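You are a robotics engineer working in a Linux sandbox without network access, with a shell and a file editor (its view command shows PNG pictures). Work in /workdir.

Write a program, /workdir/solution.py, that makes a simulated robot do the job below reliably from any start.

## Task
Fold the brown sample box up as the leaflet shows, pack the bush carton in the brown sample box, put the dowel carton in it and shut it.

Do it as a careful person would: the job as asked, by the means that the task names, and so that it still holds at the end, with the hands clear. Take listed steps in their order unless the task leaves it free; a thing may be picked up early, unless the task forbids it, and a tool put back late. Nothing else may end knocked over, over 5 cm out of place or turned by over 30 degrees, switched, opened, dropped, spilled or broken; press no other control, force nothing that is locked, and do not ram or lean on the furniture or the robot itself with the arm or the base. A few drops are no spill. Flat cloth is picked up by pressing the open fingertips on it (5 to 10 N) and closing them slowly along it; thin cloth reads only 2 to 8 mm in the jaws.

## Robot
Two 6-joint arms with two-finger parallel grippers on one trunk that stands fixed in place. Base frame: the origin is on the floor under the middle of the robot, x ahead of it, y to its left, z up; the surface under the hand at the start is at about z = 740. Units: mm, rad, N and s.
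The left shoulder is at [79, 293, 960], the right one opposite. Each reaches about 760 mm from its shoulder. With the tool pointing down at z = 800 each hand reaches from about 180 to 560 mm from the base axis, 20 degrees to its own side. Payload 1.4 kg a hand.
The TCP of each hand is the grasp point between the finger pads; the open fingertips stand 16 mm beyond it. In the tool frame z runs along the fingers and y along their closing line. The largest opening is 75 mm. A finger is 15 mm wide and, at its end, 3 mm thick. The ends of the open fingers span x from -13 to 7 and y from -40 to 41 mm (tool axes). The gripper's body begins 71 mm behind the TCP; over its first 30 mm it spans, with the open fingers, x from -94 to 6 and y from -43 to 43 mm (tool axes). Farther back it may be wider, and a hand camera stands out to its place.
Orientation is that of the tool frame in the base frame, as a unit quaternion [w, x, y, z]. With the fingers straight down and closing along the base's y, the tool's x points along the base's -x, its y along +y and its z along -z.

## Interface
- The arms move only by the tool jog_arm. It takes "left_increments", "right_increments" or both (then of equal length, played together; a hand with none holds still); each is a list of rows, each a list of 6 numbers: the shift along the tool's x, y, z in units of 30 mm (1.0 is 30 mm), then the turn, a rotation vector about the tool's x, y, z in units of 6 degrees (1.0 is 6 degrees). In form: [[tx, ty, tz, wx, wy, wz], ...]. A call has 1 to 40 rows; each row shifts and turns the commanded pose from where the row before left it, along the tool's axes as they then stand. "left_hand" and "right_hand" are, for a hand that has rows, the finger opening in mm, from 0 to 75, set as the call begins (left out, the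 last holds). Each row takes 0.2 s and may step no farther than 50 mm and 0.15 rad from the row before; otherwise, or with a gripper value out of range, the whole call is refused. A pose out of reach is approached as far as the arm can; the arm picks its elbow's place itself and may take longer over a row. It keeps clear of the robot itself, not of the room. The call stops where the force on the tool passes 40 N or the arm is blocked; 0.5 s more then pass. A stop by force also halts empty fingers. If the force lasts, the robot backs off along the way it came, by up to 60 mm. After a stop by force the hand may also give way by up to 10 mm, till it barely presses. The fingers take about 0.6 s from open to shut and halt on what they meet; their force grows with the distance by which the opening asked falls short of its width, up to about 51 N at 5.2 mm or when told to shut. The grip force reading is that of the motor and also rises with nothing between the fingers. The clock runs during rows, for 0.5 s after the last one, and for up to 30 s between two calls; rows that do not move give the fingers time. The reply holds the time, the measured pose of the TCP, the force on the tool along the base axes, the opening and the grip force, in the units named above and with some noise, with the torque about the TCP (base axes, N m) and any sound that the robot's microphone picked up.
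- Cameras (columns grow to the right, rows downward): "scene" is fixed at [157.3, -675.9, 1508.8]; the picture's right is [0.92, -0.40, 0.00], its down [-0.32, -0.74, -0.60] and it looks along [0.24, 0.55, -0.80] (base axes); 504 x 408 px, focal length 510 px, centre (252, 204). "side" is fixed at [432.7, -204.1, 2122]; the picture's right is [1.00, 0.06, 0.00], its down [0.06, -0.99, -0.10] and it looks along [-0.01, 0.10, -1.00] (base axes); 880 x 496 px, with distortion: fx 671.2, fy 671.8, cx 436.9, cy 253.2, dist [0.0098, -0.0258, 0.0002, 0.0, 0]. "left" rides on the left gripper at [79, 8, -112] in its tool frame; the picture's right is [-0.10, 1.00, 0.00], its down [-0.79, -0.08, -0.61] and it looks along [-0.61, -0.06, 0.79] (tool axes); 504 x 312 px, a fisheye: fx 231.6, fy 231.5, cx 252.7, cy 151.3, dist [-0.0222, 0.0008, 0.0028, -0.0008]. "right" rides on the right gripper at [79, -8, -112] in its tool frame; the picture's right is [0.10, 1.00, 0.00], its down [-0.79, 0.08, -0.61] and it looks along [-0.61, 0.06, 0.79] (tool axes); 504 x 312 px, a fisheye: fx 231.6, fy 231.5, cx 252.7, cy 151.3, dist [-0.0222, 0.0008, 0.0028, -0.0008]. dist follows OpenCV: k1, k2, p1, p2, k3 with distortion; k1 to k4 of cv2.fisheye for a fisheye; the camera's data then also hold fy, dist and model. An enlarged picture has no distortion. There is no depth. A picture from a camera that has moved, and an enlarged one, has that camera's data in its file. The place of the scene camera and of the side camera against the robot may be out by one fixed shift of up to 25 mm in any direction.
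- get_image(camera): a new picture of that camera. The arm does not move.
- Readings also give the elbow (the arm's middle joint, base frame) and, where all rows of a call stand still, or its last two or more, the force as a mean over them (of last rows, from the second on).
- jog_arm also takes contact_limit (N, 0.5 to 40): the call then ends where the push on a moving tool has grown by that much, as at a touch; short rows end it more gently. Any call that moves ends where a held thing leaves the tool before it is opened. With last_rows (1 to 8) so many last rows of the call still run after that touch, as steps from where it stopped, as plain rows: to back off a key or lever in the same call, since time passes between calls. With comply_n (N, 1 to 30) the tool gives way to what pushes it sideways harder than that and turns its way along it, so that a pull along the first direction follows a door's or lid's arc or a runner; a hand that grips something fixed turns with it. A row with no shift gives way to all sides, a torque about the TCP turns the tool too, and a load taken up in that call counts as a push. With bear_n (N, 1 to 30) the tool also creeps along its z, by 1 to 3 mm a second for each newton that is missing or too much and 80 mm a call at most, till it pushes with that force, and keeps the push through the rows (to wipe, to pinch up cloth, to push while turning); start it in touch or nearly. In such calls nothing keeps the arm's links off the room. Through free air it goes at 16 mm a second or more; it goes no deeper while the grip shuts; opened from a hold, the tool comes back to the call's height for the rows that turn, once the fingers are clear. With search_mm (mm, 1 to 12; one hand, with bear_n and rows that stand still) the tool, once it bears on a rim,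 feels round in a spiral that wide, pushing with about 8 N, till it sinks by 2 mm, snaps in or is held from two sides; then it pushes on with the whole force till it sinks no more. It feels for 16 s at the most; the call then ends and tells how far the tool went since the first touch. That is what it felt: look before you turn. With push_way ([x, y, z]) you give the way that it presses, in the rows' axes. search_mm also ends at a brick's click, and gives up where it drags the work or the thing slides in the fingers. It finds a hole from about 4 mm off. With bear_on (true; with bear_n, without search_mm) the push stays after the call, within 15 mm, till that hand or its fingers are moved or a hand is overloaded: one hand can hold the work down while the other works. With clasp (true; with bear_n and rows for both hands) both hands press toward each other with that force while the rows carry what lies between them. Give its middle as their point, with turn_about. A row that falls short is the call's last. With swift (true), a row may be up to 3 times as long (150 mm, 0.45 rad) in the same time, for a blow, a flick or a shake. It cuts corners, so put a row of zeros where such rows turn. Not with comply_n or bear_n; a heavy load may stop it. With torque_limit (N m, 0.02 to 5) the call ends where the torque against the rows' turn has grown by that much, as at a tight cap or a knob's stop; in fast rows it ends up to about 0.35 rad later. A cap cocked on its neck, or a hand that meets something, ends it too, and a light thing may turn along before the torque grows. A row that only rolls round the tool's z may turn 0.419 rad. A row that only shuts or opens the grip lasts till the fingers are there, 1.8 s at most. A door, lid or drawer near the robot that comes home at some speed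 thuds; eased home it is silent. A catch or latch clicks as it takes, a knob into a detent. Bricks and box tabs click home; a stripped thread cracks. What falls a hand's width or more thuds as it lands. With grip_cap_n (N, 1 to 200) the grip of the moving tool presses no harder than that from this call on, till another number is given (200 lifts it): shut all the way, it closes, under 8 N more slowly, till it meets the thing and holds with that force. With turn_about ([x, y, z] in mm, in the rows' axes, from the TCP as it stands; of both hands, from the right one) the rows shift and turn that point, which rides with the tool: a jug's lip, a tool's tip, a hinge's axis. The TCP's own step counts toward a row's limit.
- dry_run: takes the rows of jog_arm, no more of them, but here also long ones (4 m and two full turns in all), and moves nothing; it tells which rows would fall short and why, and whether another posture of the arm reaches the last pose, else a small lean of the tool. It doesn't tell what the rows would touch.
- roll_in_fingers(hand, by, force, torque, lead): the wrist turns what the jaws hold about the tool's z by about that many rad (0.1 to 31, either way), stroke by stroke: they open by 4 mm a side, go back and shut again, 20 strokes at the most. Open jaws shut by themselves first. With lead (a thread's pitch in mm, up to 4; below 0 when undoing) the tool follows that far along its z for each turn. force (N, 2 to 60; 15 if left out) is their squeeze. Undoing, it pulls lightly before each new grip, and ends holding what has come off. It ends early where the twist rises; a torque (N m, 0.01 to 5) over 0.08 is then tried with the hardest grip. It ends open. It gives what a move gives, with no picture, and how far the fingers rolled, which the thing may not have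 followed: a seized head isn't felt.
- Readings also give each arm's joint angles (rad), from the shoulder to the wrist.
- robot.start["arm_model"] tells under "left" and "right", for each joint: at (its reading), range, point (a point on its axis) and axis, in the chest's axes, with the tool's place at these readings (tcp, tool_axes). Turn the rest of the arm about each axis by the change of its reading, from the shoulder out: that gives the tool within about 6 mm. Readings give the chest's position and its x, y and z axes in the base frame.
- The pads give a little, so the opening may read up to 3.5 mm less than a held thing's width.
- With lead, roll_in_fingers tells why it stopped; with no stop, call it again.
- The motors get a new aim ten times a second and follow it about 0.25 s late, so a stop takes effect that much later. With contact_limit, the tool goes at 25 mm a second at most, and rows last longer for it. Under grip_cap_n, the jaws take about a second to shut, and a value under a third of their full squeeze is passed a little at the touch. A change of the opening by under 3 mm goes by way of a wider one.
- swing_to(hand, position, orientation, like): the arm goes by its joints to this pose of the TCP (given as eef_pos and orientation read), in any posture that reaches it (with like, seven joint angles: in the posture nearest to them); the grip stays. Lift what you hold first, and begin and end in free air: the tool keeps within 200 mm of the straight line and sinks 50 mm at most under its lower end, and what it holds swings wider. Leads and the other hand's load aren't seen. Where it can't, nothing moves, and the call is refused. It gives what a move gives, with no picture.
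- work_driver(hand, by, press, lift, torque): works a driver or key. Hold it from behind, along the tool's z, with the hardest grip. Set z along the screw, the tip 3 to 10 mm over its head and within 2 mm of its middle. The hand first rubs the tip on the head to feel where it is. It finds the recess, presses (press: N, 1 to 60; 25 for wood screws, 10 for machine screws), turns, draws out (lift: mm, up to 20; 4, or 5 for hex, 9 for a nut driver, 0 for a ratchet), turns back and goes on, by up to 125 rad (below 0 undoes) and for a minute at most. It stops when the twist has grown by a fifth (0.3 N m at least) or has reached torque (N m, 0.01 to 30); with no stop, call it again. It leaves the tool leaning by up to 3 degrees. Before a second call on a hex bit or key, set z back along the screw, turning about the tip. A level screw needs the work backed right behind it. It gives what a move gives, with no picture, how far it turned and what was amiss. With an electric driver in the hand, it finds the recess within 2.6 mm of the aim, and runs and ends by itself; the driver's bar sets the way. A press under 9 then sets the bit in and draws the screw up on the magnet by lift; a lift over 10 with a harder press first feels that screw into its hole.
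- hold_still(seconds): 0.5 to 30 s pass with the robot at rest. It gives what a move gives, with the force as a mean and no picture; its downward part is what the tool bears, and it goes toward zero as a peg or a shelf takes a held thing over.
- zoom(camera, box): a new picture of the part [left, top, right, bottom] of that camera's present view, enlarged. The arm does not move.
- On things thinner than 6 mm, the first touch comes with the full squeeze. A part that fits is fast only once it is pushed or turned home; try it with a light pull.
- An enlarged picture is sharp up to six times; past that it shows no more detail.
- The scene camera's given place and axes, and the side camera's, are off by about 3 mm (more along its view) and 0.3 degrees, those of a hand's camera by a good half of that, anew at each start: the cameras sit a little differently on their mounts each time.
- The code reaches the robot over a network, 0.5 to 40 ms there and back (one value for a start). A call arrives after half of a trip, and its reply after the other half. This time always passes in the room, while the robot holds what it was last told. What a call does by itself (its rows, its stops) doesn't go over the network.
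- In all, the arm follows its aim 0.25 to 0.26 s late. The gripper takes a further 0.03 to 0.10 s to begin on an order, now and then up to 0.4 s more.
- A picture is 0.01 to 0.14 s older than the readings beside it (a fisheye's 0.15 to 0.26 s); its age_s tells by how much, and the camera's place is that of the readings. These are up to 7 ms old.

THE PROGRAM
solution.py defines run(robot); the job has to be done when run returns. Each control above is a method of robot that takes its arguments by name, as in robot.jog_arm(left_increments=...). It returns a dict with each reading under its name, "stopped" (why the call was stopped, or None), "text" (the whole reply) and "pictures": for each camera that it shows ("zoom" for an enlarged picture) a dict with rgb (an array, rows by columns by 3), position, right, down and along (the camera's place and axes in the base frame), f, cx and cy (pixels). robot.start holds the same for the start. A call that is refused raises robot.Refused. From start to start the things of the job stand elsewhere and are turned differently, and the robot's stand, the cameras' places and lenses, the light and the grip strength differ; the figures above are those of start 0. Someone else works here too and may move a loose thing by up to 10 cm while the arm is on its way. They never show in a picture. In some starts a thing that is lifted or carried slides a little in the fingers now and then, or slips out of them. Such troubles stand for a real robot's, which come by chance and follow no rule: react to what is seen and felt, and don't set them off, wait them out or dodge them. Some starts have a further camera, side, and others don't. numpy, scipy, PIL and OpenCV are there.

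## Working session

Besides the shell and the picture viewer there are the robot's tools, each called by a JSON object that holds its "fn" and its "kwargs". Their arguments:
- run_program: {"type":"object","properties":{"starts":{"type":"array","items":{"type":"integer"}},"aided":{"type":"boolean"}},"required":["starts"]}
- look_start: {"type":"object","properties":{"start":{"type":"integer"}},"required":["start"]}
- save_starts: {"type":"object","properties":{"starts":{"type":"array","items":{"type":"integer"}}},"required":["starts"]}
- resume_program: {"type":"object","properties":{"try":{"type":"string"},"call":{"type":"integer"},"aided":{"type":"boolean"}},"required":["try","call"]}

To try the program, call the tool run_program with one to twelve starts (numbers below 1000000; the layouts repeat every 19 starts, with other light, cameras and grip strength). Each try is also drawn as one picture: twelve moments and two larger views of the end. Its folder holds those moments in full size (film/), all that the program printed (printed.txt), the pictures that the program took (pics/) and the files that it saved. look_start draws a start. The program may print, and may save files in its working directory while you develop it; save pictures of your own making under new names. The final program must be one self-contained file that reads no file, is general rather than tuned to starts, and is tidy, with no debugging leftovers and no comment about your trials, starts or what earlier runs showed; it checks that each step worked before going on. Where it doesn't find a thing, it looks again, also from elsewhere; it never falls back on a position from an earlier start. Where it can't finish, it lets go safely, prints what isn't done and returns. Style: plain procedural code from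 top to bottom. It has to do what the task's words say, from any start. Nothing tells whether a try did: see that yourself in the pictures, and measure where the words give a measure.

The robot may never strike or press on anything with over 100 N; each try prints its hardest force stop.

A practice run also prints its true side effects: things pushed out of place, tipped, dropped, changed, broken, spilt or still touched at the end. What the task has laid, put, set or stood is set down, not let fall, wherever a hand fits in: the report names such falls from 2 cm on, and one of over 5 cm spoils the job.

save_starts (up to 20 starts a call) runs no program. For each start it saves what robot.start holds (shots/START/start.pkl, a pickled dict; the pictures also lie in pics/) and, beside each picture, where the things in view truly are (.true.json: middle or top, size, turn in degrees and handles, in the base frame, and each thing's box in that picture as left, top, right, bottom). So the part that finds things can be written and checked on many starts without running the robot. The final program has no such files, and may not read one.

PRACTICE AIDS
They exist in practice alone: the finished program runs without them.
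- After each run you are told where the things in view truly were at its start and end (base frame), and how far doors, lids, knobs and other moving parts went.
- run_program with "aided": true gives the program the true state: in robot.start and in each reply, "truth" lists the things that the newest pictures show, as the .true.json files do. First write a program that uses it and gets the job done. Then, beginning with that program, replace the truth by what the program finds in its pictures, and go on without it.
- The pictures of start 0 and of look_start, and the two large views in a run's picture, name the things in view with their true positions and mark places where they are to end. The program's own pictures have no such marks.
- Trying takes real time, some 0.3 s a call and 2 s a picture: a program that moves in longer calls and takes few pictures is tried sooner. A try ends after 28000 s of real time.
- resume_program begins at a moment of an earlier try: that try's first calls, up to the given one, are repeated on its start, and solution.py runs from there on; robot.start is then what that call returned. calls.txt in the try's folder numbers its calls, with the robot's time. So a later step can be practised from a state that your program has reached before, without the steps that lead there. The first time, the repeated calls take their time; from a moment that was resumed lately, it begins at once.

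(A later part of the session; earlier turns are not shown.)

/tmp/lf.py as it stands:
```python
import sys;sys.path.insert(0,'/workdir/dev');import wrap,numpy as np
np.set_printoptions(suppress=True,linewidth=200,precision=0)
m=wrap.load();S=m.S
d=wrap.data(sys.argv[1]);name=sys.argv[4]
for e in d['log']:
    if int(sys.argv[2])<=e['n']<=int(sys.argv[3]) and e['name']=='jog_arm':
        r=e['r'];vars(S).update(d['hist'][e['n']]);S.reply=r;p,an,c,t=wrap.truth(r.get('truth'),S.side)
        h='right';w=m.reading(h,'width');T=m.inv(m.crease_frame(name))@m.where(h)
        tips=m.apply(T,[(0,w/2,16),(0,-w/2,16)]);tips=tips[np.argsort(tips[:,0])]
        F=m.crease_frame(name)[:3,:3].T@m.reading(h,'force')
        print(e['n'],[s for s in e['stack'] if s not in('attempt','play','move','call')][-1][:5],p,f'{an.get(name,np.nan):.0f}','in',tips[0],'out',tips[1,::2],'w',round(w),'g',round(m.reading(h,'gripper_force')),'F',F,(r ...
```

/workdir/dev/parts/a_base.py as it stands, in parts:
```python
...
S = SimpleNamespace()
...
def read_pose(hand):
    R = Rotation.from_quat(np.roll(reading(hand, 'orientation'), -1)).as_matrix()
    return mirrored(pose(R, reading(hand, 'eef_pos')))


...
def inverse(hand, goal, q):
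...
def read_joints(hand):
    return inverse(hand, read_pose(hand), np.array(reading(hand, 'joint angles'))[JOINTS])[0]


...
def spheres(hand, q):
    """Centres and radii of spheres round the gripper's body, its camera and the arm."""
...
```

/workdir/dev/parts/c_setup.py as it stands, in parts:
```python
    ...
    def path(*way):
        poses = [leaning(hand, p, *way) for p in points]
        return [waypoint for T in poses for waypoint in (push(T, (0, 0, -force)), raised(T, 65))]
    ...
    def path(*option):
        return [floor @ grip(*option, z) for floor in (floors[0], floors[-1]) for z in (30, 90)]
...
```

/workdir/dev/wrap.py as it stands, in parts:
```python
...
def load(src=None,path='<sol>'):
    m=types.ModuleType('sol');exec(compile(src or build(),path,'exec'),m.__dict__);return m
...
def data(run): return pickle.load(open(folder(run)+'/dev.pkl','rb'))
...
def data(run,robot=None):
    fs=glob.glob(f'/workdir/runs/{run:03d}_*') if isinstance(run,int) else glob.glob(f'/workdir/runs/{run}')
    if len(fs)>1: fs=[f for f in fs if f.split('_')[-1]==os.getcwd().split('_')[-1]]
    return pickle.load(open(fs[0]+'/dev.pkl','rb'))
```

```bash
cd /workdir; cat dev/lifts.py; cat dev/full.py; cat dev/parts/b_vision.py | sed -n 1,259p
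```

```text
"""statistics of the lift passes"""
import sys,glob
from off import *
for run in [r for a in sys.argv[1:] for r in sorted(glob.glob(f'/workdir/runs/{a}*'))]:
    d=pickle.load(open(run+'/dev.pkl','rb'));seq=[];cur=None
    for l in d['log']:
        if 'lift' in l['stack']:
            if cur is None: cur=[];seq.append(cur)
            cur.append(l)
        else: cur=None
    for c in seq:
        if c[0]['n'] not in d['hist']: continue
        side=d['hist'][c[0]['n']].get('side',1)
        tr=[wrap.truth(l['r'].get('truth'),side) for l in c]
        state(d,c[0]['n'])
        h=[h for h in m.HANDS if m.real(h)+'_increments' in c[0]['args']][0]
        T=m.where(h);best=None
        for n in m.CREASES:
            if m.CREASES[n][0]!=h: continue
            p=m.apply(m.inv(m.crease_frame(n))@T,m.TIP);q=m.apply(m.inv(m.on_table(*S.place))@T,m.TIP)
            e=np.linalg.norm(q[:2]-m.PANELS[n][3].mean(0))
            if best is None or e<best[0]: best=(e,n)
        n=best[1];a0=tr[0][1].get(n,0)
        if a0>6: continue
        out=[]
        for l,t in zip(c[1:8],tr[1:8]):
            if l['name']!='jog_arm' or l['n'] not in d['hist']: continue
            state(d,l['n']);T=m.where(h);w=m.reading(h,'width')
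            C=m.crease_frame(n);Tc=m.inv(C)@T
            lean=np.degrees(np.arcsin(Tc[1,2]))
            tx=5 if (Tc[:3,0][2]<-.1) else -8 if Tc[:3,0][2]>.1 else 0
            tp=m.apply(Tc,[(tx,-w/2,16),(tx,w/2,16)]);tp=tp[np.argsort(tp[:,0])]
            roll=np.degrees(np.arctan2(tp[1,2]-tp[0,2],tp[1,0]-tp[0,0]))
            if 'fingers' in l['stack'] or not out: out.append(f"x{tp[0,0]:.1f} dz{tp[0,2]-tp[1,2]:.1f} w{w:.1f} G{m.reading(h,'gripper_force'):.0f}");r0=roll
            else:
                out.append(f"[r{roll-r0:.1f} a{t[1].get(n,0):.1f} G{m.reading(h,'gripper_force'):.0f}]")
                if roll>16: break
        top=max(t[1].get(n,0) for t in tr)
        print(run[-9:],c[0]['n'],n[:6],f'lean{lean:.0f} a{a0:.0f}','OK ' if top>30 else 'BAD',f'{top:.0f}','|'.join(out))
import sys; sys.path.insert(0,'/workdir/dev')
import wrap
def run(robot):
    wrap.job(robot,['find_blank','park_cartons','lay_out_blank','fold_sides','fold_ears','fold_front','raise_back','crease_lid','stand_box_up','pack_bush','pack_dowel','shut_box'],fails=12)
# ---------------------------------------------------------------- seeing

def snap(hand):
    """A picture of the hand's camera. tint is 0 for grey and 0.5 for card; each carton's paint is 1 in its own map.
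    card is 1 on card, -1 on the table, and 0 on what may hide the box: dark things and the cartons."""
    lens = S.robot.get_image(camera=real(hand))['pictures'][real(hand)]
    rgb = cv2.GaussianBlur(lens['rgb'].astype('f4'), (0, 0), 0.7) + 6
    hues, light = np.log(rgb) @ np.float32([[1, -0.6], [0, 1], [-1, -0.4]]), rgb.mean(-1)
    tint, yellow = cv2.split(hues - S.grey.setdefault(real(hand), np.median(hues[light > np.median(light)], 0)))
    bright = light > 0.5 * np.percentile(light, 85)
    paint = {'bush': -tint / 0.8, 'dowel': np.minimum(yellow / 0.28, tint)}
    card = ((abs(tint - 0.52) < 0.27) & (yellow < 0.08)).astype('f4') - (bright & (abs(tint + 0.05) < 0.25))
    for image in paint.values():
        for contour in cv2.findContours(np.uint8(image > 0.6), cv2.RETR_EXTERNAL, cv2.CHAIN_APPROX_SIMPLE)[0]:
            hull = cv2.convexHull(contour)
            if 200 < cv2.contourArea(hull) < 20000:
                cv2.polylines(cv2.fillConvexPoly(card, hull, 0), [hull], True, 0, 5)
    u, _, vt = np.linalg.svd(np.array([lens['right'], lens['down'], lens['along']]).T)
    mount = inv(read_pose(hand)) @ np.diag([1, S.side, 1, 1]) @ pose(u @ vt, lens['position'])
    return SimpleNamespace(hand=hand, lens=lens, tint=tint, card=card, paint=paint, mount=mount,
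                           joints=read_joints(hand))


def eye(view, error=None):
    e = S.error[view.hand] if error is None else error
    return true_pose(view.hand, view.joints, e) @ view.mount @ pose(rot(e[18:]), e[15:18])


def pixels(view, points):
    """Where points, given in the camera's frame, lie in its fisheye picture."""
    lens = view.lens
    r = np.hypot(points[..., 0], points[..., 1]) + 1e-9
    t = np.arctan2(r, points[..., 2])
    scale = t * np.polyval([*lens['dist'][::-1], 1], np.minimum(t * t, 2.5)) / r
    return points[..., :2] * scale[..., None] * (lens['f'], lens['fy']) + (lens['cx'] - 0.5, lens['cy'] - 0.5)


def sample(image, places):
    return cv2.remap(image, places.astype('f4'), None, cv2.INTER_LINEAR)


def onto_table(camera, points):
    """Where the rays from the camera through these points meet the table."""
    c = camera[:3, 3]
    return c[:2] + (points[..., :2] - c[:2]) * (c[2] - TABLE) / np.maximum(c[2] - points[..., 2:], 5)


def plan_view(view, image, centre, size, cell):
    """The picture as it falls on a square of the table; rows run along y."""
    ticks = (np.arange(size) - size // 2) * cell
    x, y = np.meshgrid(centre[0] + ticks, centre[1] + ticks)
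    return sample(image, pixels(view, apply(inv(eye(view)), np.stack([x, y, np.full(x.shape, TABLE)], -1))))


def rim(name):
    """Points along a panel's outline, in the middle of the card, and the outward direction at each."""
    points, outward = [], []
    outline = PANELS[name][3]
    for a, b in zip(outline, np.roll(outline, -1, 0)):
        n = int(np.ceil(np.linalg.norm(b - a) / 5))
        points += [(*p, 1.5) for p in np.linspace(a, b, n, endpoint=False)]
        outward += [(0, 0, 0)] + [np.r_[b[1] - a[1], a[0] - b[0], 0] / np.linalg.norm(b - a)] * (n - 1)
    return np.array(points), np.array(outward)


RIMS = {name: rim(name) for name in PANELS}


def silhouette(project, angles, shape):
    """The box drawn with a function that takes points of the box frame to pixels."""
    mask = np.zeros(shape, 'f4')
    frames = panel_frames(angles)
    for name, (points, _) in RIMS.items():
        for face in project(apply(frames[name], points + [[(0, 0, -1.5)], [(0, 0, 1.5)]])):
            cv2.fillPoly(mask, [np.round(np.clip(face, -2000, 2000) * 8).astype('i4')], 1, shift=3)
    return mask


def drawn(view, M, angles):
    """The silhouette in the picture, M being the box's pose in the camera's frame."""
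    return silhouette(lambda p: pixels(view, apply(M, p)), angles, view.card.shape)


def agreement(view, M, angles):
    """The share of the box's silhouette that is card in the picture, less the share that is not,
    and less the card that juts out of it."""
    mask = np.uint8(drawn(view, M, angles))
    card = cv2.morphologyEx(np.uint8(view.card > 0.5), cv2.MORPH_OPEN, np.ones((3, 3)))
    patches = cv2.connectedComponents(card | mask)[1]
    jutting = np.isin(patches, np.unique(patches[mask > 0])) & (card > cv2.dilate(mask, np.ones((7, 7))))
    inside = view.card[mask > 0]
    return (inside.sum() - 1.5 * jutting.sum()) / (abs(inside).sum() + 200)


def search(view, place, angles, shift, turns):
    """The best match of the box's silhouette within this shift and these turns of a place."""
    cell, half, reach = 5, 75, int(shift / 5)
    seen = plan_view(view, view.card, place, 2 * (half + reach) + 1, cell)
    camera, found = eye(view), []
    for turn in turns:
        box = on_table(place[0], place[1], place[2] + turn)
        mask = silhouette(lambda p: (onto_table(camera, apply(box, p)) - place[:2]) / cell + half, angles,
                          (2 * half + 1,) * 2)
        scores = cv2.matchTemplate(seen, 2 * mask - cv2.dilate(mask, np.ones((11, 11))), cv2.TM_CCORR)
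        _, score, _, spot = cv2.minMaxLoc(scores)
        found.append((score, *(place[:2] + (np.array(spot) - reach) * cell), place[2] + turn))
    return np.array(max(found)[1:])


def find_edges(view, M, angles, reach):
    """For each panel: points of its outline, where the picture shows them, and the edge's normal there."""
    mask, frames, edges = drawn(view, M, angles), panel_frames(angles), {}
    steps = np.arange(-reach - 3, reach + 3.01, 0.5)
    for name, (points, outward) in RIMS.items():
        def place(p):
            return pixels(view, apply(M @ frames[name], p))
        middle = place(points)
        normal = (place(points + np.cross(outward, (0, 0, 1))) - middle)[:, ::-1] * (1, -1)
        normal *= np.sign(((place(points + outward) - middle) * normal).sum(1, keepdims=True))
        normal /= np.linalg.norm(normal, axis=1, keepdims=True) + 1e-9
        face = np.sign(((place(points + (0, 0, 1)) - middle) * normal).sum(1, keepdims=True))
        points = points + face * (0, 0, 1.5)
        line = place(points)[:, None] + normal[:, None] * steps[:, None]
        tint, card, model = (sample(image, line) for image in (view.tint, view.card, mask))
        drop = (tint[:, 3:-9] - tint[:, 9:-3]) * ((card[:, :-12] > 0.5) & (card[:, 12:] < -0.5))
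        weight = (drop * np.exp(-(steps[6:-6] / reach) ** 2 / 2))
        weight = drop ** 2 * (abs(np.arange(drop.shape[1]) - weight.argmax(1)[:, None]) <= 2)
        offset = weight @ steps[6:-6] / (weight.sum(1) + 1e-9)
        free = (model[:, (steps >= 2) & (steps <= 5)].max(1) < 0.5) & outward.any(1)
        good = free & (drop.max(1) > 0.2) & (abs(offset) < reach - 0.5)
        if good.any():
            edges[name] = points[good], (place(points) + normal * offset[:, None])[good], normal[good]
    return edges


def fit_edges(view, model, spread, reaches):
    """Fit the unknowns of model(x) -> (box in the camera's frame, angles) to the edges in the picture."""
    x = np.zeros(len(spread))
    for reach in reaches:
        edges = find_edges(view, *model(x * spread), reach)

        def misses(x):
            M, angles = model(x * spread)
            frames = panel_frames(angles)
            return np.concatenate([((pixels(view, apply(M @ frames[name], p)) - seen) * normal).sum(1)
                                   for name, (p, seen, normal) in edges.items()] + [x])
        fit = least_squares(misses, x, loss='soft_l1', f_scale=reach / 8, max_nfev=8)
        x = fit.x
    count = (abs(fit.fun[:-len(x)]) < 1).sum()
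    covariance = np.linalg.inv(fit.jac.T @ fit.jac + np.eye(len(x))) * np.outer(spread, spread)
    return x * spread, covariance, count


def sighting(view, place):
    """The camera's pose in the flat blank's frame, its weights, and the number of edge points that fit."""
    rough = inv(on_table(*place)) @ eye(view)

    def model(x):
        return inv(rough @ pose(rot(x[3:]), x[:3])), {}
    x, covariance, count = fit_edges(view, model, np.array([25, 25, 25, 0.07, 0.07, 0.07]), (16, 10, 6, 3, 3))
    covariance += np.diag([0.4] * 3 + [0.002] * 3) ** 2
    return inv(model(x)[0]), np.linalg.cholesky(np.linalg.inv(covariance)).T, count


def calibrate(sets):
    """Fit both arms' errors to sets of sightings, each set with the blank in one place. Returns the last place.
    A sighting that contradicts the others is left out."""
    middle = {hand: solve(hand, pose(facing(180), (350, y, 800)), S.joints[hand])[0]
              for hand, y in zip(HANDS, (200, -200))}

    def unpack(x):
        return (dict(zip(HANDS, x[:42].reshape(2, 21) * ARM_SPREAD)),
                x[42:].reshape(-1, 3) * (10, 10, 2) + [place for place, _ in sets])

    def misses(x):
        errors, places = unpack(x)
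        parts = [x[:42], x[42:] / 5]
        for hand, q in middle.items():
            parts.append((true_pose(hand, q, errors[hand]) - forward(hand, q)[0])[:3, 3] / (4, 6, 3))
        for place, (_, sightings) in zip(places, sets):
            parts += [weights @ difference(on_table(*place) @ camera, eye(view, errors[view.hand]))
                      for view, camera, weights in sightings]
        return np.concatenate(parts)
    fit = least_squares(misses, np.zeros(42 + 3 * len(sets)), max_nfev=10)
    fit = least_squares(misses, fit.x, loss='soft_l1', f_scale=2, max_nfev=6)
    everything = [seen for _, sightings in sets for seen in sightings]
    misfits = np.linalg.norm(fit.fun[-6 * len(everything):].reshape(-1, 6), axis=1)
    if misfits.max() > 12:
        worst = everything[misfits.argmax()]
        return calibrate([(place, [seen for seen in sightings if seen is not worst]) for place, sightings in sets])
    S.error, places = unpack(fit.x)
    for hand in HANDS:
        S.goal[hand] = push(true_pose(hand, S.joints[hand]))
    return places[-1]


def measure_box(view, angles, unsure, shift, turns):
    """Fit the box's place and hinge angles to a picture, beginning with these angles. Also gives the agreement."""
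    place, camera, expected, angles = search(view, S.place, angles, shift, turns), eye(view), angles, dict(angles)
    M = inv(camera) @ on_table(*place)
    for name in unsure:
        def score(a):
            return (drawn(view, M, {**angles, name: a}) * view.card).sum() - 3 * abs(a - expected[name])
        angles[name] = max([angles[name], *range(0, 112, 6)], key=score)
    names = [name for name in PANELS if angles[name] or name in unsure]
    spread = np.r_[[0.4] * 3, [0.003] * 3, 15, 15, 4, [8 if name in unsure else 1.5 for name in names]]

    def model(x):
        return (inv(camera @ pose(rot(x[3:6]), x[:3])) @ on_table(*place + x[6:9]),
                {**angles, **{name: angles[name] + d for name, d in zip(names, x[9:])}})
    x, _, count = fit_edges(view, model, spread, (10, 6, 3))
    return agreement(view, *model(x)) if count >= 40 else 0, place + x[6:9], model(x)[1]


def look(hand, *unsure):
    """Find the box from where the hand is. The angles of the panels named may be far from what is expected.
    A picture that does not fit at once is taken again, since the arm may not have been at rest."""
    near, wide = (25, (0, -3, 3)), (130, range(-36, 37, 4))
    if S.angles['tipped'] and 'back' not in unsure:
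        unsure += ('back',)
    fits = [measure_box(snap(hand), S.angles, unsure, *near)]
    if fits[0][0] < 0.88:
        wait(0.5)
        view = snap(hand)
        fits = [measure_box(view, S.angles, unsure, *scope) for scope in (near, wide)]
        if S.angles['tipped']:
            fits.append(measure_box(view, {**S.angles, 'tipped': False}, unsure, *wide))
    if unsure and max(fit[0] for fit in fits) < 0.88:
        fits += [measure_box(view, {**S.angles, **dict(zip(unsure, guess))}, unsure, 130, range(-12, 13, 4))
                 for guess in product((0, 30, 60, 90), repeat=min(2, len(unsure)))]
    score, place, angles = max(fits, key=lambda fit: fit[0])
    if score > 0.82:
        S.place = place
        S.angles.update({name: angles[name] for name in (*unsure, 'tipped')})
    return score > 0.82


def find_carton(view, name, centre, radius, misfit):
    """The carton's place on the table within this radius of a point, or None. misfit is an angle of view."""
    cell, camera = radius / 120, eye(view)
    paint = plan_view(view, view.paint[name], centre, 241, cell)
    blobs = [cv2.morphologyEx(np.uint8(paint > level), cv2.MORPH_CLOSE, np.ones((5, 5))) for level in (0.36, 0.18)]
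    corners = (np.indices((2, 2, 2)).reshape(3, -1).T - (0.5, 0.5, 0)) * CARTONS[name]
    turns = np.linspace(0, 2 * np.pi, 36, endpoint=False)
    directions = np.array([np.cos(turns), np.sin(turns)])
    found = []
    for contour in [c for blob in blobs for c in cv2.findContours(blob, cv2.RETR_EXTERNAL, cv2.CHAIN_APPROX_NONE)[0]]:
        if 800 < cv2.contourArea(cv2.convexHull(contour)) * cell ** 2 < 12000:
            points = (contour[:, 0] - 120) * cell + centre[:2]
            extent = (points @ directions).max(0) + cell / 3

            def misses(place):
                return (onto_table(camera, apply(on_table(*place), corners)) @ directions).max(0) - extent
            for yaw in (0, 60, 120):
                fit = least_squares(misses, (*points.mean(0), yaw), loss='soft_l1', max_nfev=15)
                distance = np.linalg.norm((*fit.x[:2], TABLE) - camera[:3, 3])
                if fit.x[0] > 220:
                    found.append(((fit.fun.std() + abs(fit.fun.mean()) / 2) / distance, *fit.x))
    return np.array(min(found)[1:]) if found and min(found)[0] < misfit else None
```

```bash
cd /workdir; python3 /tmp/lf.py 097_start131 74 150 'far side' | cut -c1-170
```

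```text
75 trave [329. -58. 185.] 0 in [ -4. -31.  76.] out [60. 76.] w 64 g 0 F [3. 1. 0.] 
76 lift [329. -58. 185.] 0 in [ -5. -31.   9.] out [59.  6.] w 64 g 0 F [-1. -1.  0.] 
77 lift [329. -58. 185.] 0 in [ -4. -29.   6.] out [60.  3.] w 64 g 0 F [-1.  1.  7.] 
78 lift [329. -58. 185.] 0 in [ -4. -27.   3.] out [59. -1.] w 64 g 0 F [-4. -2. 16.] 
79 finge [329. -58. 185.] 0 in [  2. -27.   2.] out [59. -0.] w 56 g 0 F [-1. -1. 15.] 
80 finge [330. -58. 185.] 0 in [  5. -27.   2.] out [59. -0.] w 54 g 1 F [ 1.  1. 15.] 
81 finge [330. -58. 185.] 0 in [  6. -27.   2.] out [57. -0.] w 51 g 4 F [ 2.  1. 16.] 
82 lift [330. -58. 185.] 2 in [  4. -24.   1.] out [55.  0.] w 51 g 3 F [-0.  0. 19.] 
83 lift [330. -58. 185.] 7 in [ -0. -24.   0.] out [48.  3.] w 49 g 13 F [10.  3. 17.] 
84 lift [330. -58. 185.] 14 in [ -2. -24.  -0.] out [45.  9.] w 49 g 13 F [ 8.  3. 20.] 
85 lift [330. -58. 185.] 0 in [ -2. -25.  -1.] out [40. 16.] w 46 g 0 F [ 3.  2. 16.] 
86 lift [328. -58. 185.] 0 in [  2. -25.   6.] out [64. 37.] w 69 g 0 F [2. 1. 5.] 
87 lift [327. -59. 185.] 0 in [-19. -31.  80.] out [51. 81.] w 70 g 0 F [-7. -4. -0.] 
88 trave [327. -59. 185.] 0 in [  7. -30.  86.] out [82. 86.] w 75 g 0 F [ 0.  1. -1.] 
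90 trave [327. -59. 185.] 0 in [ -4. -32.  76.] out [61. 76.] w 65 g 0 F [1. 2. 0.] 
91 lift [327. -59. 185.] 0 in [ -4. -31.  10.] out [61.  7.] w 65 g 0 F [-2. -1. -1.] 
92 lift [327. -59. 185.] 0 in [ -3. -29.   5.] out [62.  3.] w 65 g 0 F [-6. -4.  6.] 
93 lift [327. -59. 185.] 0 in [ -3. -28.   2.] out [61. -1.] w 65 g 0 F [ 2.  3. 16.] 
94 finge [330. -58. 185.] 0 in [  2. -27.   2.] out [59. -1.] w 56 g 0 F [-3. -1. 15.] 
95 finge [331. -58. 185.] 0 in [  4. -27.   2.] out [58. -1.] w 54 g 3 F [-2. -1. 15.] 
96 finge [331. -58. 185.] 0 in [  6. -27.   2.] out [57. -0.] w 51 g 6 F [-0. -0. 15.] 
97 lift [330. -58. 185.] 2 in [  3. -25.   1.] out [54.  0.] w 51 g 6 F [-1. -1. 19.] 
98 lift [330. -58. 185.] 8 in [ -0. -24.  -0.] out [48.  3.] w 49 g 9 F [ 8.  2. 18.] 
99 lift [321. -61. 185.] 0 in [ -8. -27.  -1.] out [34.  6.] w 43 g 0 F [ 2. -0. 19.] 
100 lift [318. -61. 185.] 0 in [ -4. -28.   5.] out [63. 23.] w 70 g 0 F [ 1. -2.  4.] 
101 lift [318. -62. 185.] 0 in [-25. -30.  78.] out [45. 78.] w 70 g 0 F [-5. -2. -0.] 
102 trave [318. -62. 185.] 0 in [  7. -29.  85.] out [81. 85.] w 75 g 0 F [ 1.  1. -0.] 
104 trave [318. -62. 185.] 0 in [ -92. -229.   56.] out [-92.  56.] w 0 g 44 F [ 3.  2. -1.] 
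105 slide [318. -61. 185.] nan in [ -97. -228.    2.] out [-97.   2.] w 0 g 43 F [-2. -1.  8.] 
106 slide [335. -47. 181.] 0 in [ -93. -207.    2.] out [-93.   2.] w 0 g 44 F [-2. -5. 10.] 
107 slide [336. -46. 181.] 0 in [ -93. -207.    2.] out [-93.   2.] w 0 g 44 F [-1. -2. 10.] 
108 slide [336. -46. 181.] 0 in [ -93. -207.    2.] out [-93.   2.] w 0 g 44 F [-1. -3. 11.] 
109 slide [336. -46. 181.] nan in [ -92. -231.   71.] out [-92.  71.] w 0 g 43 F [ 1. -1. -2.] 
110 trave [336. -46. 181.] 0 in [ -91. -231.   70.] out [-91.  70.] w 0 g 44 F [-0.  0. -0.] 
111 trave [336. -46. 181.] 0 in [-167.  -17.  194.] out [-113.  194.] w 75 g 0 F [-1. -4. -2.] 
113 trave [336. -46. 181.] 0 in [-157.   -6.  194.] out [-105.  194.] w 75 g 0 F [-0. -2. -2.] 
114 trave [336. -46. 181.] 0 in [ 10. -28.  89.] out [85. 90.] w 75 g 0 F [-3. -2. -1.] 
116 trave [336. -46. 181.] 0 in [ -4. -32.  71.] out [60. 70.] w 64 g 0 F [ 4.  3. -1.] 
117 lift [336. -46. 181.] 0 in [ -4. -31.  12.] out [60.  9.] w 64 g 0 F [-3. -3.  1.] 
118 lift [336. -46. 181.] 0 in [ -3. -29.   6.] out [61.  3.] w 64 g 0 F [1. 2. 7.] 
119 lift [336. -46. 181.] 0 in [ -4. -27.   2.] out [60. -1.] w 64 g 0 F [ 0.  1. 17.] 
120 finge [338. -46. 181.] 0 in [  2. -28.   2.] out [58. -1.] w 56 g 2 F [-0.  1. 15.] 
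121 finge [339. -46. 181.] 0 in [  3. -28.   2.] out [57. -1.] w 54 g 6 F [-1. -0. 15.] 
122 lift [339. -46. 181.] 2 in [  1. -26.   1.] out [55.  0.] w 54 g 6 F [ 4.  2. 19.] 
123 lift [339. -46. 181.] 7 in [ -4. -26.  -1.] out [49.  2.] w 52 g 13 F [ 9.  3. 21.] 
124 lift [339. -46. 181.] 15 in [ -5. -25.  -1.] out [46.  9.] w 52 g 11 F [ 7.  4. 19.] 
125 lift [339. -46. 181.] 26 in [ -6. -26.  -1.] out [42. 19.] w 52 g 10 F [ 4.  5. 17.] 
126 lift [339. -46. 181.] 34 in [ -4. -25.   2.] out [41. 27.] w 52 g 9 F [ 1.  2. 14.] 
127 lift [339. -46. 181.] 16 in [ -2. -25.   2.] out [36. 34.] w 50 g 0 F [-2. -3. 12.] 
128 lift [339. -46. 181.] 16 in [  0. -26.   5.] out [50. 53.] w 69 g 0 F [1. 1. 4.] 
129 lift [332. -47. 181.] 16 in [-19. -29.  81.] out [50. 82.] w 69 g 0 F [2. 2. 0.] 
130 trave [332. -47. 181.] 16 in [  8. -28.  92.] out [82. 93.] w 74 g 0 F [-3. -1. -0.] 
132 trave [332. -47. 181.] 16 in [ -4. -32.  72.] out [59. 72.] w 63 g 0 F [ 8.  5. -1.] 
133 lift [332. -47. 181.] 16 in [ -4. -29.  13.] out [59. 11.] w 63 g 0 F [-1. -0.  1.] 
134 lift [332. -47. 181.] 16 in [ -4. -29.   6.] out [58.  3.] w 63 g 0 F [-0.  1.  6.] 
135 lift [332. -47. 181.] 16 in [ -6. -28.   2.] out [57. -1.] w 62 g 0 F [-2. -1. 17.] 
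136 finge [333. -47. 181.] 16 in [ -0. -28.   2.] out [55. -1.] w 55 g 3 F [-0. -0. 15.] 
137 finge [334. -46. 181.] 12 in [  3. -28.   8.] out [54.  6.] w 51 g 0 F [ 3.  2. -0.] ): the held thing left the tool;
138 finge [334. -46. 181.] 12 in [  4. -28.   9.] out [55.  7.] w 51 g 0 F [ 2.  2. -1.] ): the held thing left the tool;
139 finge [334. -46. 181.] 7 in [  3. -27.   2.] out [54. -0.] w 51 g 0 F [-1. -1. 17.] 
140 finge [334. -46. 181.] 7 in [  4. -26.   2.] out [53. -1.] w 49 g 8 F [ 2.  1. 17.] 
141 lift [334. -46. 181.] 8 in [  2. -24.   1.] out [51.  0.] w 49 g 8 F [ 2. -1. 20.] 
142 lift [333. -46. 181.] 14 in [ -2. -25.   1.] out [44.  4.] w 46 g 12 F [ 3.  0. 19.] 
143 lift [333. -46. 181.] 22 in [ -2. -24.   1.] out [41. 10.] w 44 g 16 F [ 5.  1. 21.] 
144 lift [333. -46. 181.] 33 in [ -4. -24.   2.] out [37. 19.] w 44 g 17 F [ 3.  2. 20.] 
145 lift [333. -46. 181.] 41 in [ -2. -25.   5.] out [36. 28.] w 44 g 17 F [ 1.  2. 18.] 
146 lift [333. -47. 181.] 51 in [ -1. -26.   7.] out [32. 36.] w 44 g 17 F [-3.  2. 18.] 
148 lift [333. -47. 181.] 25 in [ -3. -27.   5.] out [48. 53.] w 70 g 0 F [-4. -2.  7.] 
149 lift [332. -47. 181.] 25 in [-21. -28.  81.] out [50. 81.] w 70 g 0 F [-5. -5.  0.] 
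150 trave [332. -47. 181.] 25 in [  7. -27.  91.] out [82. 92.] w 75 g 0 F [-2. -2.  0.] 
```

```bash
cd /workdir; python3 /tmp/lf.py 097_start131 193 256 'near side' | cut -c1-170
```

```text
194 trave [386. -29. 176.] 0 in [-1. 51. 78.] out [63. 79.] w 64 g 0 F [ 1.  1. -0.] 
195 lift [386. -29. 176.] 0 in [-6. 48. 11.] out [58.  8.] w 64 g 0 F [1. 2. 1.] 
196 lift [386. -29. 176.] 0 in [-4. 47.  7.] out [60.  4.] w 64 g 0 F [-1. -0.  6.] 
197 lift [386. -29. 176.] 0 in [-2. 45.  4.] out [61.  2.] w 64 g 0 F [-3.  1. 16.] 
198 finge [384. -29. 176.] 0 in [ 2. 45.  4.] out [58.  2.] w 56 g 3 F [-2. -1. 15.] 
199 finge [384. -29. 176.] 0 in [ 4. 46.  4.] out [58.  2.] w 54 g 5 F [-2. -1. 14.] 
200 lift [384. -29. 176.] 1 in [ 4. 46.  3.] out [58.  2.] w 54 g 5 F [ 1.  3. 17.] 
201 lift [385. -29. 176.] 7 in [ 3. 49.  4.] out [53.  7.] w 51 g 10 F [ 6.  3. 17.] 
202 lift [385. -29. 176.] 0 in [ 4. 49.  4.] out [48. 14.] w 45 g 0 F [ 5.  2. 16.] 
203 lift [388. -30. 176.] 0 in [ 4. 50.  7.] out [72. 24.] w 70 g 0 F [-0. -1.  5.] 
204 lift [388. -30. 176.] 0 in [-12.  48.  80.] out [58. 80.] w 70 g 0 F [-4. -4. -1.] 
205 trave [388. -30. 176.] 0 in [ 9. 49. 90.] out [84. 90.] w 75 g 0 F [-0. -1. -0.] 
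207 trave [388. -30. 176.] 0 in [-1. 49. 78.] out [63. 78.] w 64 g 0 F [2. 3. 0.] 
208 lift [388. -30. 176.] 0 in [-6. 46. 13.] out [58. 11.] w 64 g 0 F [ 0. -1. -0.] 
209 lift [388. -30. 176.] 0 in [-5. 47.  7.] out [59.  4.] w 64 g 0 F [1. 2. 8.] 
210 lift [388. -30. 176.] 0 in [-3. 45.  4.] out [61.  1.] w 64 g 0 F [-1. -0. 17.] 
211 finge [387. -30. 177.] 0 in [ 1. 46.  4.] out [57.  1.] w 56 g 4 F [-1. -3. 17.] 
212 finge [387. -30. 176.] 0 in [ 3. 46.  3.] out [58.  1.] w 54 g 8 F [-0. -2. 16.] 
213 lift [387. -30. 176.] 1 in [ 3. 46.  3.] out [57.  2.] w 54 g 8 F [ 1.  1. 18.] 
214 lift [387. -30. 176.] 7 in [ 3. 48.  4.] out [54.  8.] w 51 g 6 F [ 4. -4. 18.] 
215 lift [387. -30. 176.] 15 in [ 4. 49.  4.] out [51. 14.] w 49 g 15 F [ 6.  1. 20.] 
216 lift [387. -30. 176.] 26 in [ 1. 49.  5.] out [46. 24.] w 49 g 15 F [ 3. -4. 19.] 
217 lift [387. -30. 176.] 34 in [ 1. 49.  5.] out [42. 30.] w 48 g 13 F [ 3.  1. 15.] 
218 lift [397. -23. 176.] 39 in [-7. 40.  6.] out [31. 35.] w 48 g 11 F [ 8.  7. 19.] 
220 lift [413. -15. 174.] 17 in [-22.  28.   6.] out [33. 46.] w 68 g 0 F [14. 13. 16.] 
221 lift [415. -14. 175.] 17 in [-23.  48.  80.] out [47. 81.] w 70 g 0 F [1. 4. 0.] 
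222 trave [415. -14. 175.] 17 in [ 8. 49. 90.] out [83. 90.] w 75 g 0 F [-1. -2. -0.] 
224 trave [415. -14. 175.] 17 in [33. 71. 90.] out [108.  90.] w 75 g 0 F [-0. -1. -1.] 
225 trave [415. -14. 175.] 17 in [-217.   18.   94.] out [-165.   98.] w 52 g 0 F [11.  6. -2.] 
226 pinch [413. -11. 175.] 17 in [-216.   20.   33.] out [-165.   38.] w 52 g 0 F [6. 4. 2.] 
227 finge [412.  -9. 175.] 17 in [-190.   19.   33.] out [-187.   33.] w 2 g 23 F [-4. -2.  0.] 
228 carry [394. -21. 175.] 17 in [-189.   18.   31.] out [-187.   31.] w 2 g 23 F [-2. -2.  0.] 
229 finge [394. -21. 175.] 17 in [-209.   20.   26.] out [-164.   31.] w 44 g 0 F [-7. -5. -1.] 
230 relea [394. -21. 175.] 17 in [-208.   21.   84.] out [-163.   89.] w 44 g 0 F [ 8.  4. -2.] 
231 trave [394. -21. 175.] 17 in [-208.   20.   86.] out [-164.   90.] w 44 g 0 F [ 1.  0. -0.] 
232 trave [394. -21. 175.] 17 in [-73.  76. 192.] out [-21. 193.] w 74 g 0 F [-4. -5.  1.] 
234 trave [394. -21. 175.] 17 in [-76.  87. 192.] out [-24. 192.] w 74 g 0 F [-2. -1. -0.] 
235 trave [394. -21. 175.] 17 in [ 6. 47. 94.] out [80. 94.] w 74 g 0 F [1. 0. 0.] 
237 trave [394. -21. 175.] 17 in [-2. 63. 75.] out [60. 76.] w 63 g 0 F [ 0. -1. -0.] 
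238 lift [394. -21. 175.] 17 in [-6. 60. 13.] out [57. 11.] w 63 g 0 F [ 0.  0. -0.] 
239 lift [394. -21. 175.] 17 in [-4. 62.  6.] out [59.  3.] w 63 g 0 F [-0. -3.  8.] 
240 lift [394. -21. 175.] 17 in [-2. 60.  3.] out [60.  1.] w 62 g 0 F [-4. -4. 20.] 
241 finge [392. -21. 175.] 17 in [ 1. 60.  3.] out [56.  1.] w 55 g 4 F [-1. -3. 16.] 
242 lift [392. -21. 175.] 18 in [-0. 61.  3.] out [55.  1.] w 55 g 4 F [ 1. -0. 18.] 
243 lift [393. -21. 175.] 24 in [-1. 63.  3.] out [52.  7.] w 52 g 7 F [ 6.  1. 18.] 
244 lift [393. -21. 175.] 16 in [ 9. 76. 11.] out [56. 20.] w 48 g 0 F [-1. -2.  1.] ): the held thing left the tool;
245 lift [393. -19. 175.] 17 in [ 4. 72.  4.] out [51. 14.] w 49 g 5 F [ 7.  5. 20.] 
246 lift [393. -20. 174.] 29 in [ 4. 73.  6.] out [46. 24.] w 46 g 6 F [ 5.  4. 18.] 
247 lift [393. -20. 174.] 37 in [ 5. 73.  8.] out [42. 31.] w 43 g 7 F [ 8.  7. 16.] 
248 lift [410. -10. 169.] 16 in [-9. 53.  2.] out [24. 27.] w 40 g 0 F [10. 11. 18.] 
250 lift [416.  -8. 167.] 16 in [-7. 46. 13.] out [32. 42.] w 49 g 0 F [ 0. -0.  1.] ): the force on the tool passed 
251 retre [416.  -8. 167.] 16 in [-8. 45. 12.] out [31. 41.] w 49 g 0 F [0. 0. 1.] 
252 finge [416.  -8. 167.] 16 in [-13.  46.   9.] out [35. 44.] w 60 g 0 F [ 0. -0.  2.] 
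253 retre [431.  -1. 165.] 16 in [-96.  12.  66.] out [-42.  90.] w 60 g 0 F [ 1.  0. -3.] 
254 trave [431.  -1. 165.] 16 in [ 7. 48. 86.] out [81. 86.] w 74 g 0 F [-2. -2.  0.] 
256 trave [431.  -1. 165.] 16 in [-92. 232.  57.] out [-92.  57.] w 0 g 44 F [-3. -2. -1.] 
```

```bash
cd /workdir; cat > /tmp/jj.py <<'E'
import sys;sys.path.insert(0,'/workdir/dev');import wrap,numpy as np
np.set_printoptions(suppress=True,linewidth=200,precision=2)
m=wrap.load();S=m.S
d=wrap.data(sys.argv[1]);h=sys.argv[4]
first=True
for e in d['log']:
    if int(sys.argv[2])<=e['n']<=int(sys.argv[3]) and e['name']=='jog_arm':
        r=e['r'];vars(S).update(d['hist'][e['n']]);S.reply=r
        if first: print('side',S.side,'low',S.arm[h].low,'high',S.arm[h].high,'err',S.error[h][:9]);first=False
        q=m.read_joints(h);qc=m.inverse(h,S.command[h],q)[0]
        c,rad=m.spheres(h,qc);bt=abs(c[:,2]-830)<40+rad
        print(e['n'],'q',q,'cmd-q',qc-q,'dpos',(S.command[h][:3,3]-m.read_pose(h)[:3,3]).round(),'trunk',round(np.min((c[:,0]-rad)[bt],initial=999)),'|',[l[:80] for l in r['text'].split('\n') if l and not l.startswith(('left_','right_','time_s','chest','left joints','right joints','stops so far','truth'))][:1])
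E
python3 /tmp/jj.py 097_start131 210 221 right; python3 /tmp/jj.py 097_start131 243 253 right;  python3 /tmp/jj.py 097_start131 268 276 right
```

```text
side 1 low [-2.58 -1.54  0.03 -1.54  0.03 -2.06] high [3.02 2.06 3.05 1.54 3.11 2.06] err [-0.   -0.    0.    0.11 -0.03  0.02 24.15 -1.82 -5.82]
210 q [ 1.08  0.75  1.8   0.7   1.74 -0.43] cmd-q [ 0.    0.06  0.04 -0.09 -0.09  0.01] dpos [-18.  -0. -33.] trunk 187 | []
211 q [ 1.08  0.75  1.8   0.7   1.74 -0.43] cmd-q [ 0.01  0.06  0.04 -0.09 -0.09  0.  ] dpos [-19.   1. -33.] trunk 187 | []
212 q [ 1.08  0.75  1.81  0.7   1.73 -0.42] cmd-q [ 0.    0.07  0.03 -0.09 -0.09 -0.  ] dpos [-17.   0. -33.] trunk 187 | []
213 q [ 1.08  0.76  1.79  0.71  1.72 -0.43] cmd-q [-0.    0.07  0.03 -0.11 -0.12 -0.02] dpos [-19.   3. -37.] trunk 190 | []
214 q [ 1.03  0.79  1.73  0.8   1.65 -0.5 ] cmd-q [-0.02  0.07  0.03 -0.17 -0.05 -0.04] dpos [  5.  12. -38.] trunk 217 | []
215 q [ 0.98  0.84  1.64  0.91  1.56 -0.58] cmd-q [-0.02  0.07  0.02 -0.2  -0.03 -0.05] dpos [ 17.  17. -42.] trunk 236 | []
216 q [ 0.91  0.95  1.47  1.09  1.44 -0.71] cmd-q [-0.01  0.06  0.02 -0.23 -0.   -0.05] dpos [ 23.  19. -46.] trunk 256 | []
217 q [ 0.87  1.03  1.34  1.23  1.36 -0.81] cmd-q [-0.01  0.06  0.01 -0.2   0.   -0.05] dpos [ 21.  17. -45.] trunk 267 | []
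218 q [ 0.83  1.14  1.16  1.37  1.29 -0.88] cmd-q [-0.    0.07  0.01 -0.13  0.   -0.09] dpos [  9.   4. -45.] trunk 277 | []
220 q [ 0.82  1.13  1.11  1.38  1.26 -0.87] cmd-q [-0.01  0.07 -0.    0.03  0.01 -0.09] dpos [ -7. -17. -19.] trunk 278 | []
221 q [ 1.02  0.63  1.65  1.    1.71 -0.5 ] cmd-q [ 0.   -0.01  0.01 -0.01  0.01  0.  ] dpos [ 0. -0.  2.] trunk 999 | []
side 1 low [-2.58 -1.54  0.03 -1.54  0.03 -2.06] high [3.02 2.06 3.05 1.54 3.11 2.06] err [-0.   -0.    0.    0.11 -0.03  0.02 24.15 -1.82 -5.82]
243 q [ 1.01  0.79  1.73  0.79  1.66 -0.5 ] cmd-q [-0.02  0.07  0.03 -0.16 -0.06 -0.03] dpos [  4.  11. -38.] trunk 223 | []
244 q [ 0.98  0.82  1.66  0.93  1.59 -0.55] cmd-q [0. 0. 0. 0. 0. 0.] dpos [0. 0. 0.] trunk 222 | ['stopped in row 3 (right hand): the held thing left the tool; the commanded pose ']
245 q [ 0.96  0.85  1.64  0.93  1.57 -0.58] cmd-q [-0.02  0.07  0.01 -0.22 -0.04 -0.05] dpos [ 20.  23. -42.] trunk 245 | []
246 q [ 0.89  0.95  1.48  1.11  1.45 -0.72] cmd-q [-0.02  0.06  0.01 -0.25 -0.01 -0.05] dpos [ 28.  26. -47.] trunk 265 | []
247 q [ 0.85  1.06  1.32  1.28  1.37 -0.81] cmd-q [-0.01  0.04  0.02 -0.25 -0.   -0.05] dpos [ 28.  24. -48.] trunk 276 | []
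248 q [ 0.8   1.15  1.14  1.36  1.29 -0.89] cmd-q [-0.01  0.07  0.01 -0.12  0.   -0.07] dpos [  7.   2. -41.] trunk 286 | []
250 q [ 0.81  1.13  1.13  1.38  1.26 -0.82] cmd-q [0. 0. 0. 0. 0. 0.] dpos [0. 0. 0.] trunk 288 | ['stopped in row 2 (right hand): the force on the tool passed its limit at 51 N (t']
251 q [ 0.81  1.13  1.13  1.38  1.26 -0.83] cmd-q [0. 0. 0. 0. 0. 0.] dpos [0. 0. 0.] trunk 288 | []
252 q [ 0.81  1.13  1.13  1.37  1.26 -0.83] cmd-q [-0.  0. -0.  0. -0. -0.] dpos [-0.  0.  0.] trunk 288 | []
253 q [ 0.73  1.03  0.94  1.37  1.32 -0.91] cmd-q [-0.   -0.   -0.01  0.15 -0.01  0.  ] dpos [-24. -21.  17.] trunk 999 | []
side 1 low [-2.58 -1.54  0.03 -1.54  0.03 -2.06] high [3.02 2.06 3.05 1.54 3.11 2.06] err [-0.   -0.    0.    0.11 -0.03  0.02 24.15 -1.82 -5.82]
268 q [ 0.59  1.19  0.71  1.03  1.34 -0.82] cmd-q [ 0.    0.02 -0.02  0.    0.    0.  ] dpos [ 2.  2. -3.] trunk 457 | []
269 q [ 0.59  1.19  0.72  1.02  1.34 -0.81] cmd-q [ 0.    0.02 -0.03  0.01 -0.    0.  ] dpos [ 2.  2. -3.] trunk 457 | []
270 q [ 0.59  1.24  0.43  1.19  1.34 -0.82] cmd-q [ 0.    0.04 -0.1   0.13 -0.    0.  ] dpos [-15.  -8.   4.] trunk 999 | []
271 q [ 0.59  1.22  0.49  1.13  1.34 -0.82] cmd-q [0. 0. 0. 0. 0. 0.] dpos [0. 0. 0.] trunk 999 | ['stopped in row 1 (right hand): the force on the tool passed its limit at 40 N (t']
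272 q [ 0.59  1.25  0.56  1.13  1.34 -0.82] cmd-q [0. 0. 0. 0. 0. 0.] dpos [0. 0. 0.] trunk 461 | ['stopped in row 1 (right hand): the force on the tool passed its limit at 40 N (t']
273 q [ 0.59  1.26  0.55  1.13  1.34 -0.82] cmd-q [0. 0. 0. 0. 0. 0.] dpos [0. 0. 0.] trunk 461 | []
274 q [ 0.58  1.22  0.58  1.15  1.34 -0.82] cmd-q [0. 0. 0. 0. 0. 0.] dpos [0. 0. 0.] trunk 999 | ['stopped in row 3 (right hand): the force on the tool passed its limit at 40 N (t']
275 q [ 0.58  1.24  0.54  1.15  1.34 -0.83] cmd-q [0. 0. 0. 0. 0. 0.] dpos [0. 0. 0.] trunk 999 | ['stopped in row 4 (right hand): the force on the tool passed its limit at 40 N (t']
276 q [ 0.21  0.17  2.27  0.36  1.61 -0.01] cmd-q [0. 0. 0. 0. 0. 0.] dpos [ 0. -0.  0.] trunk 999 | []
```

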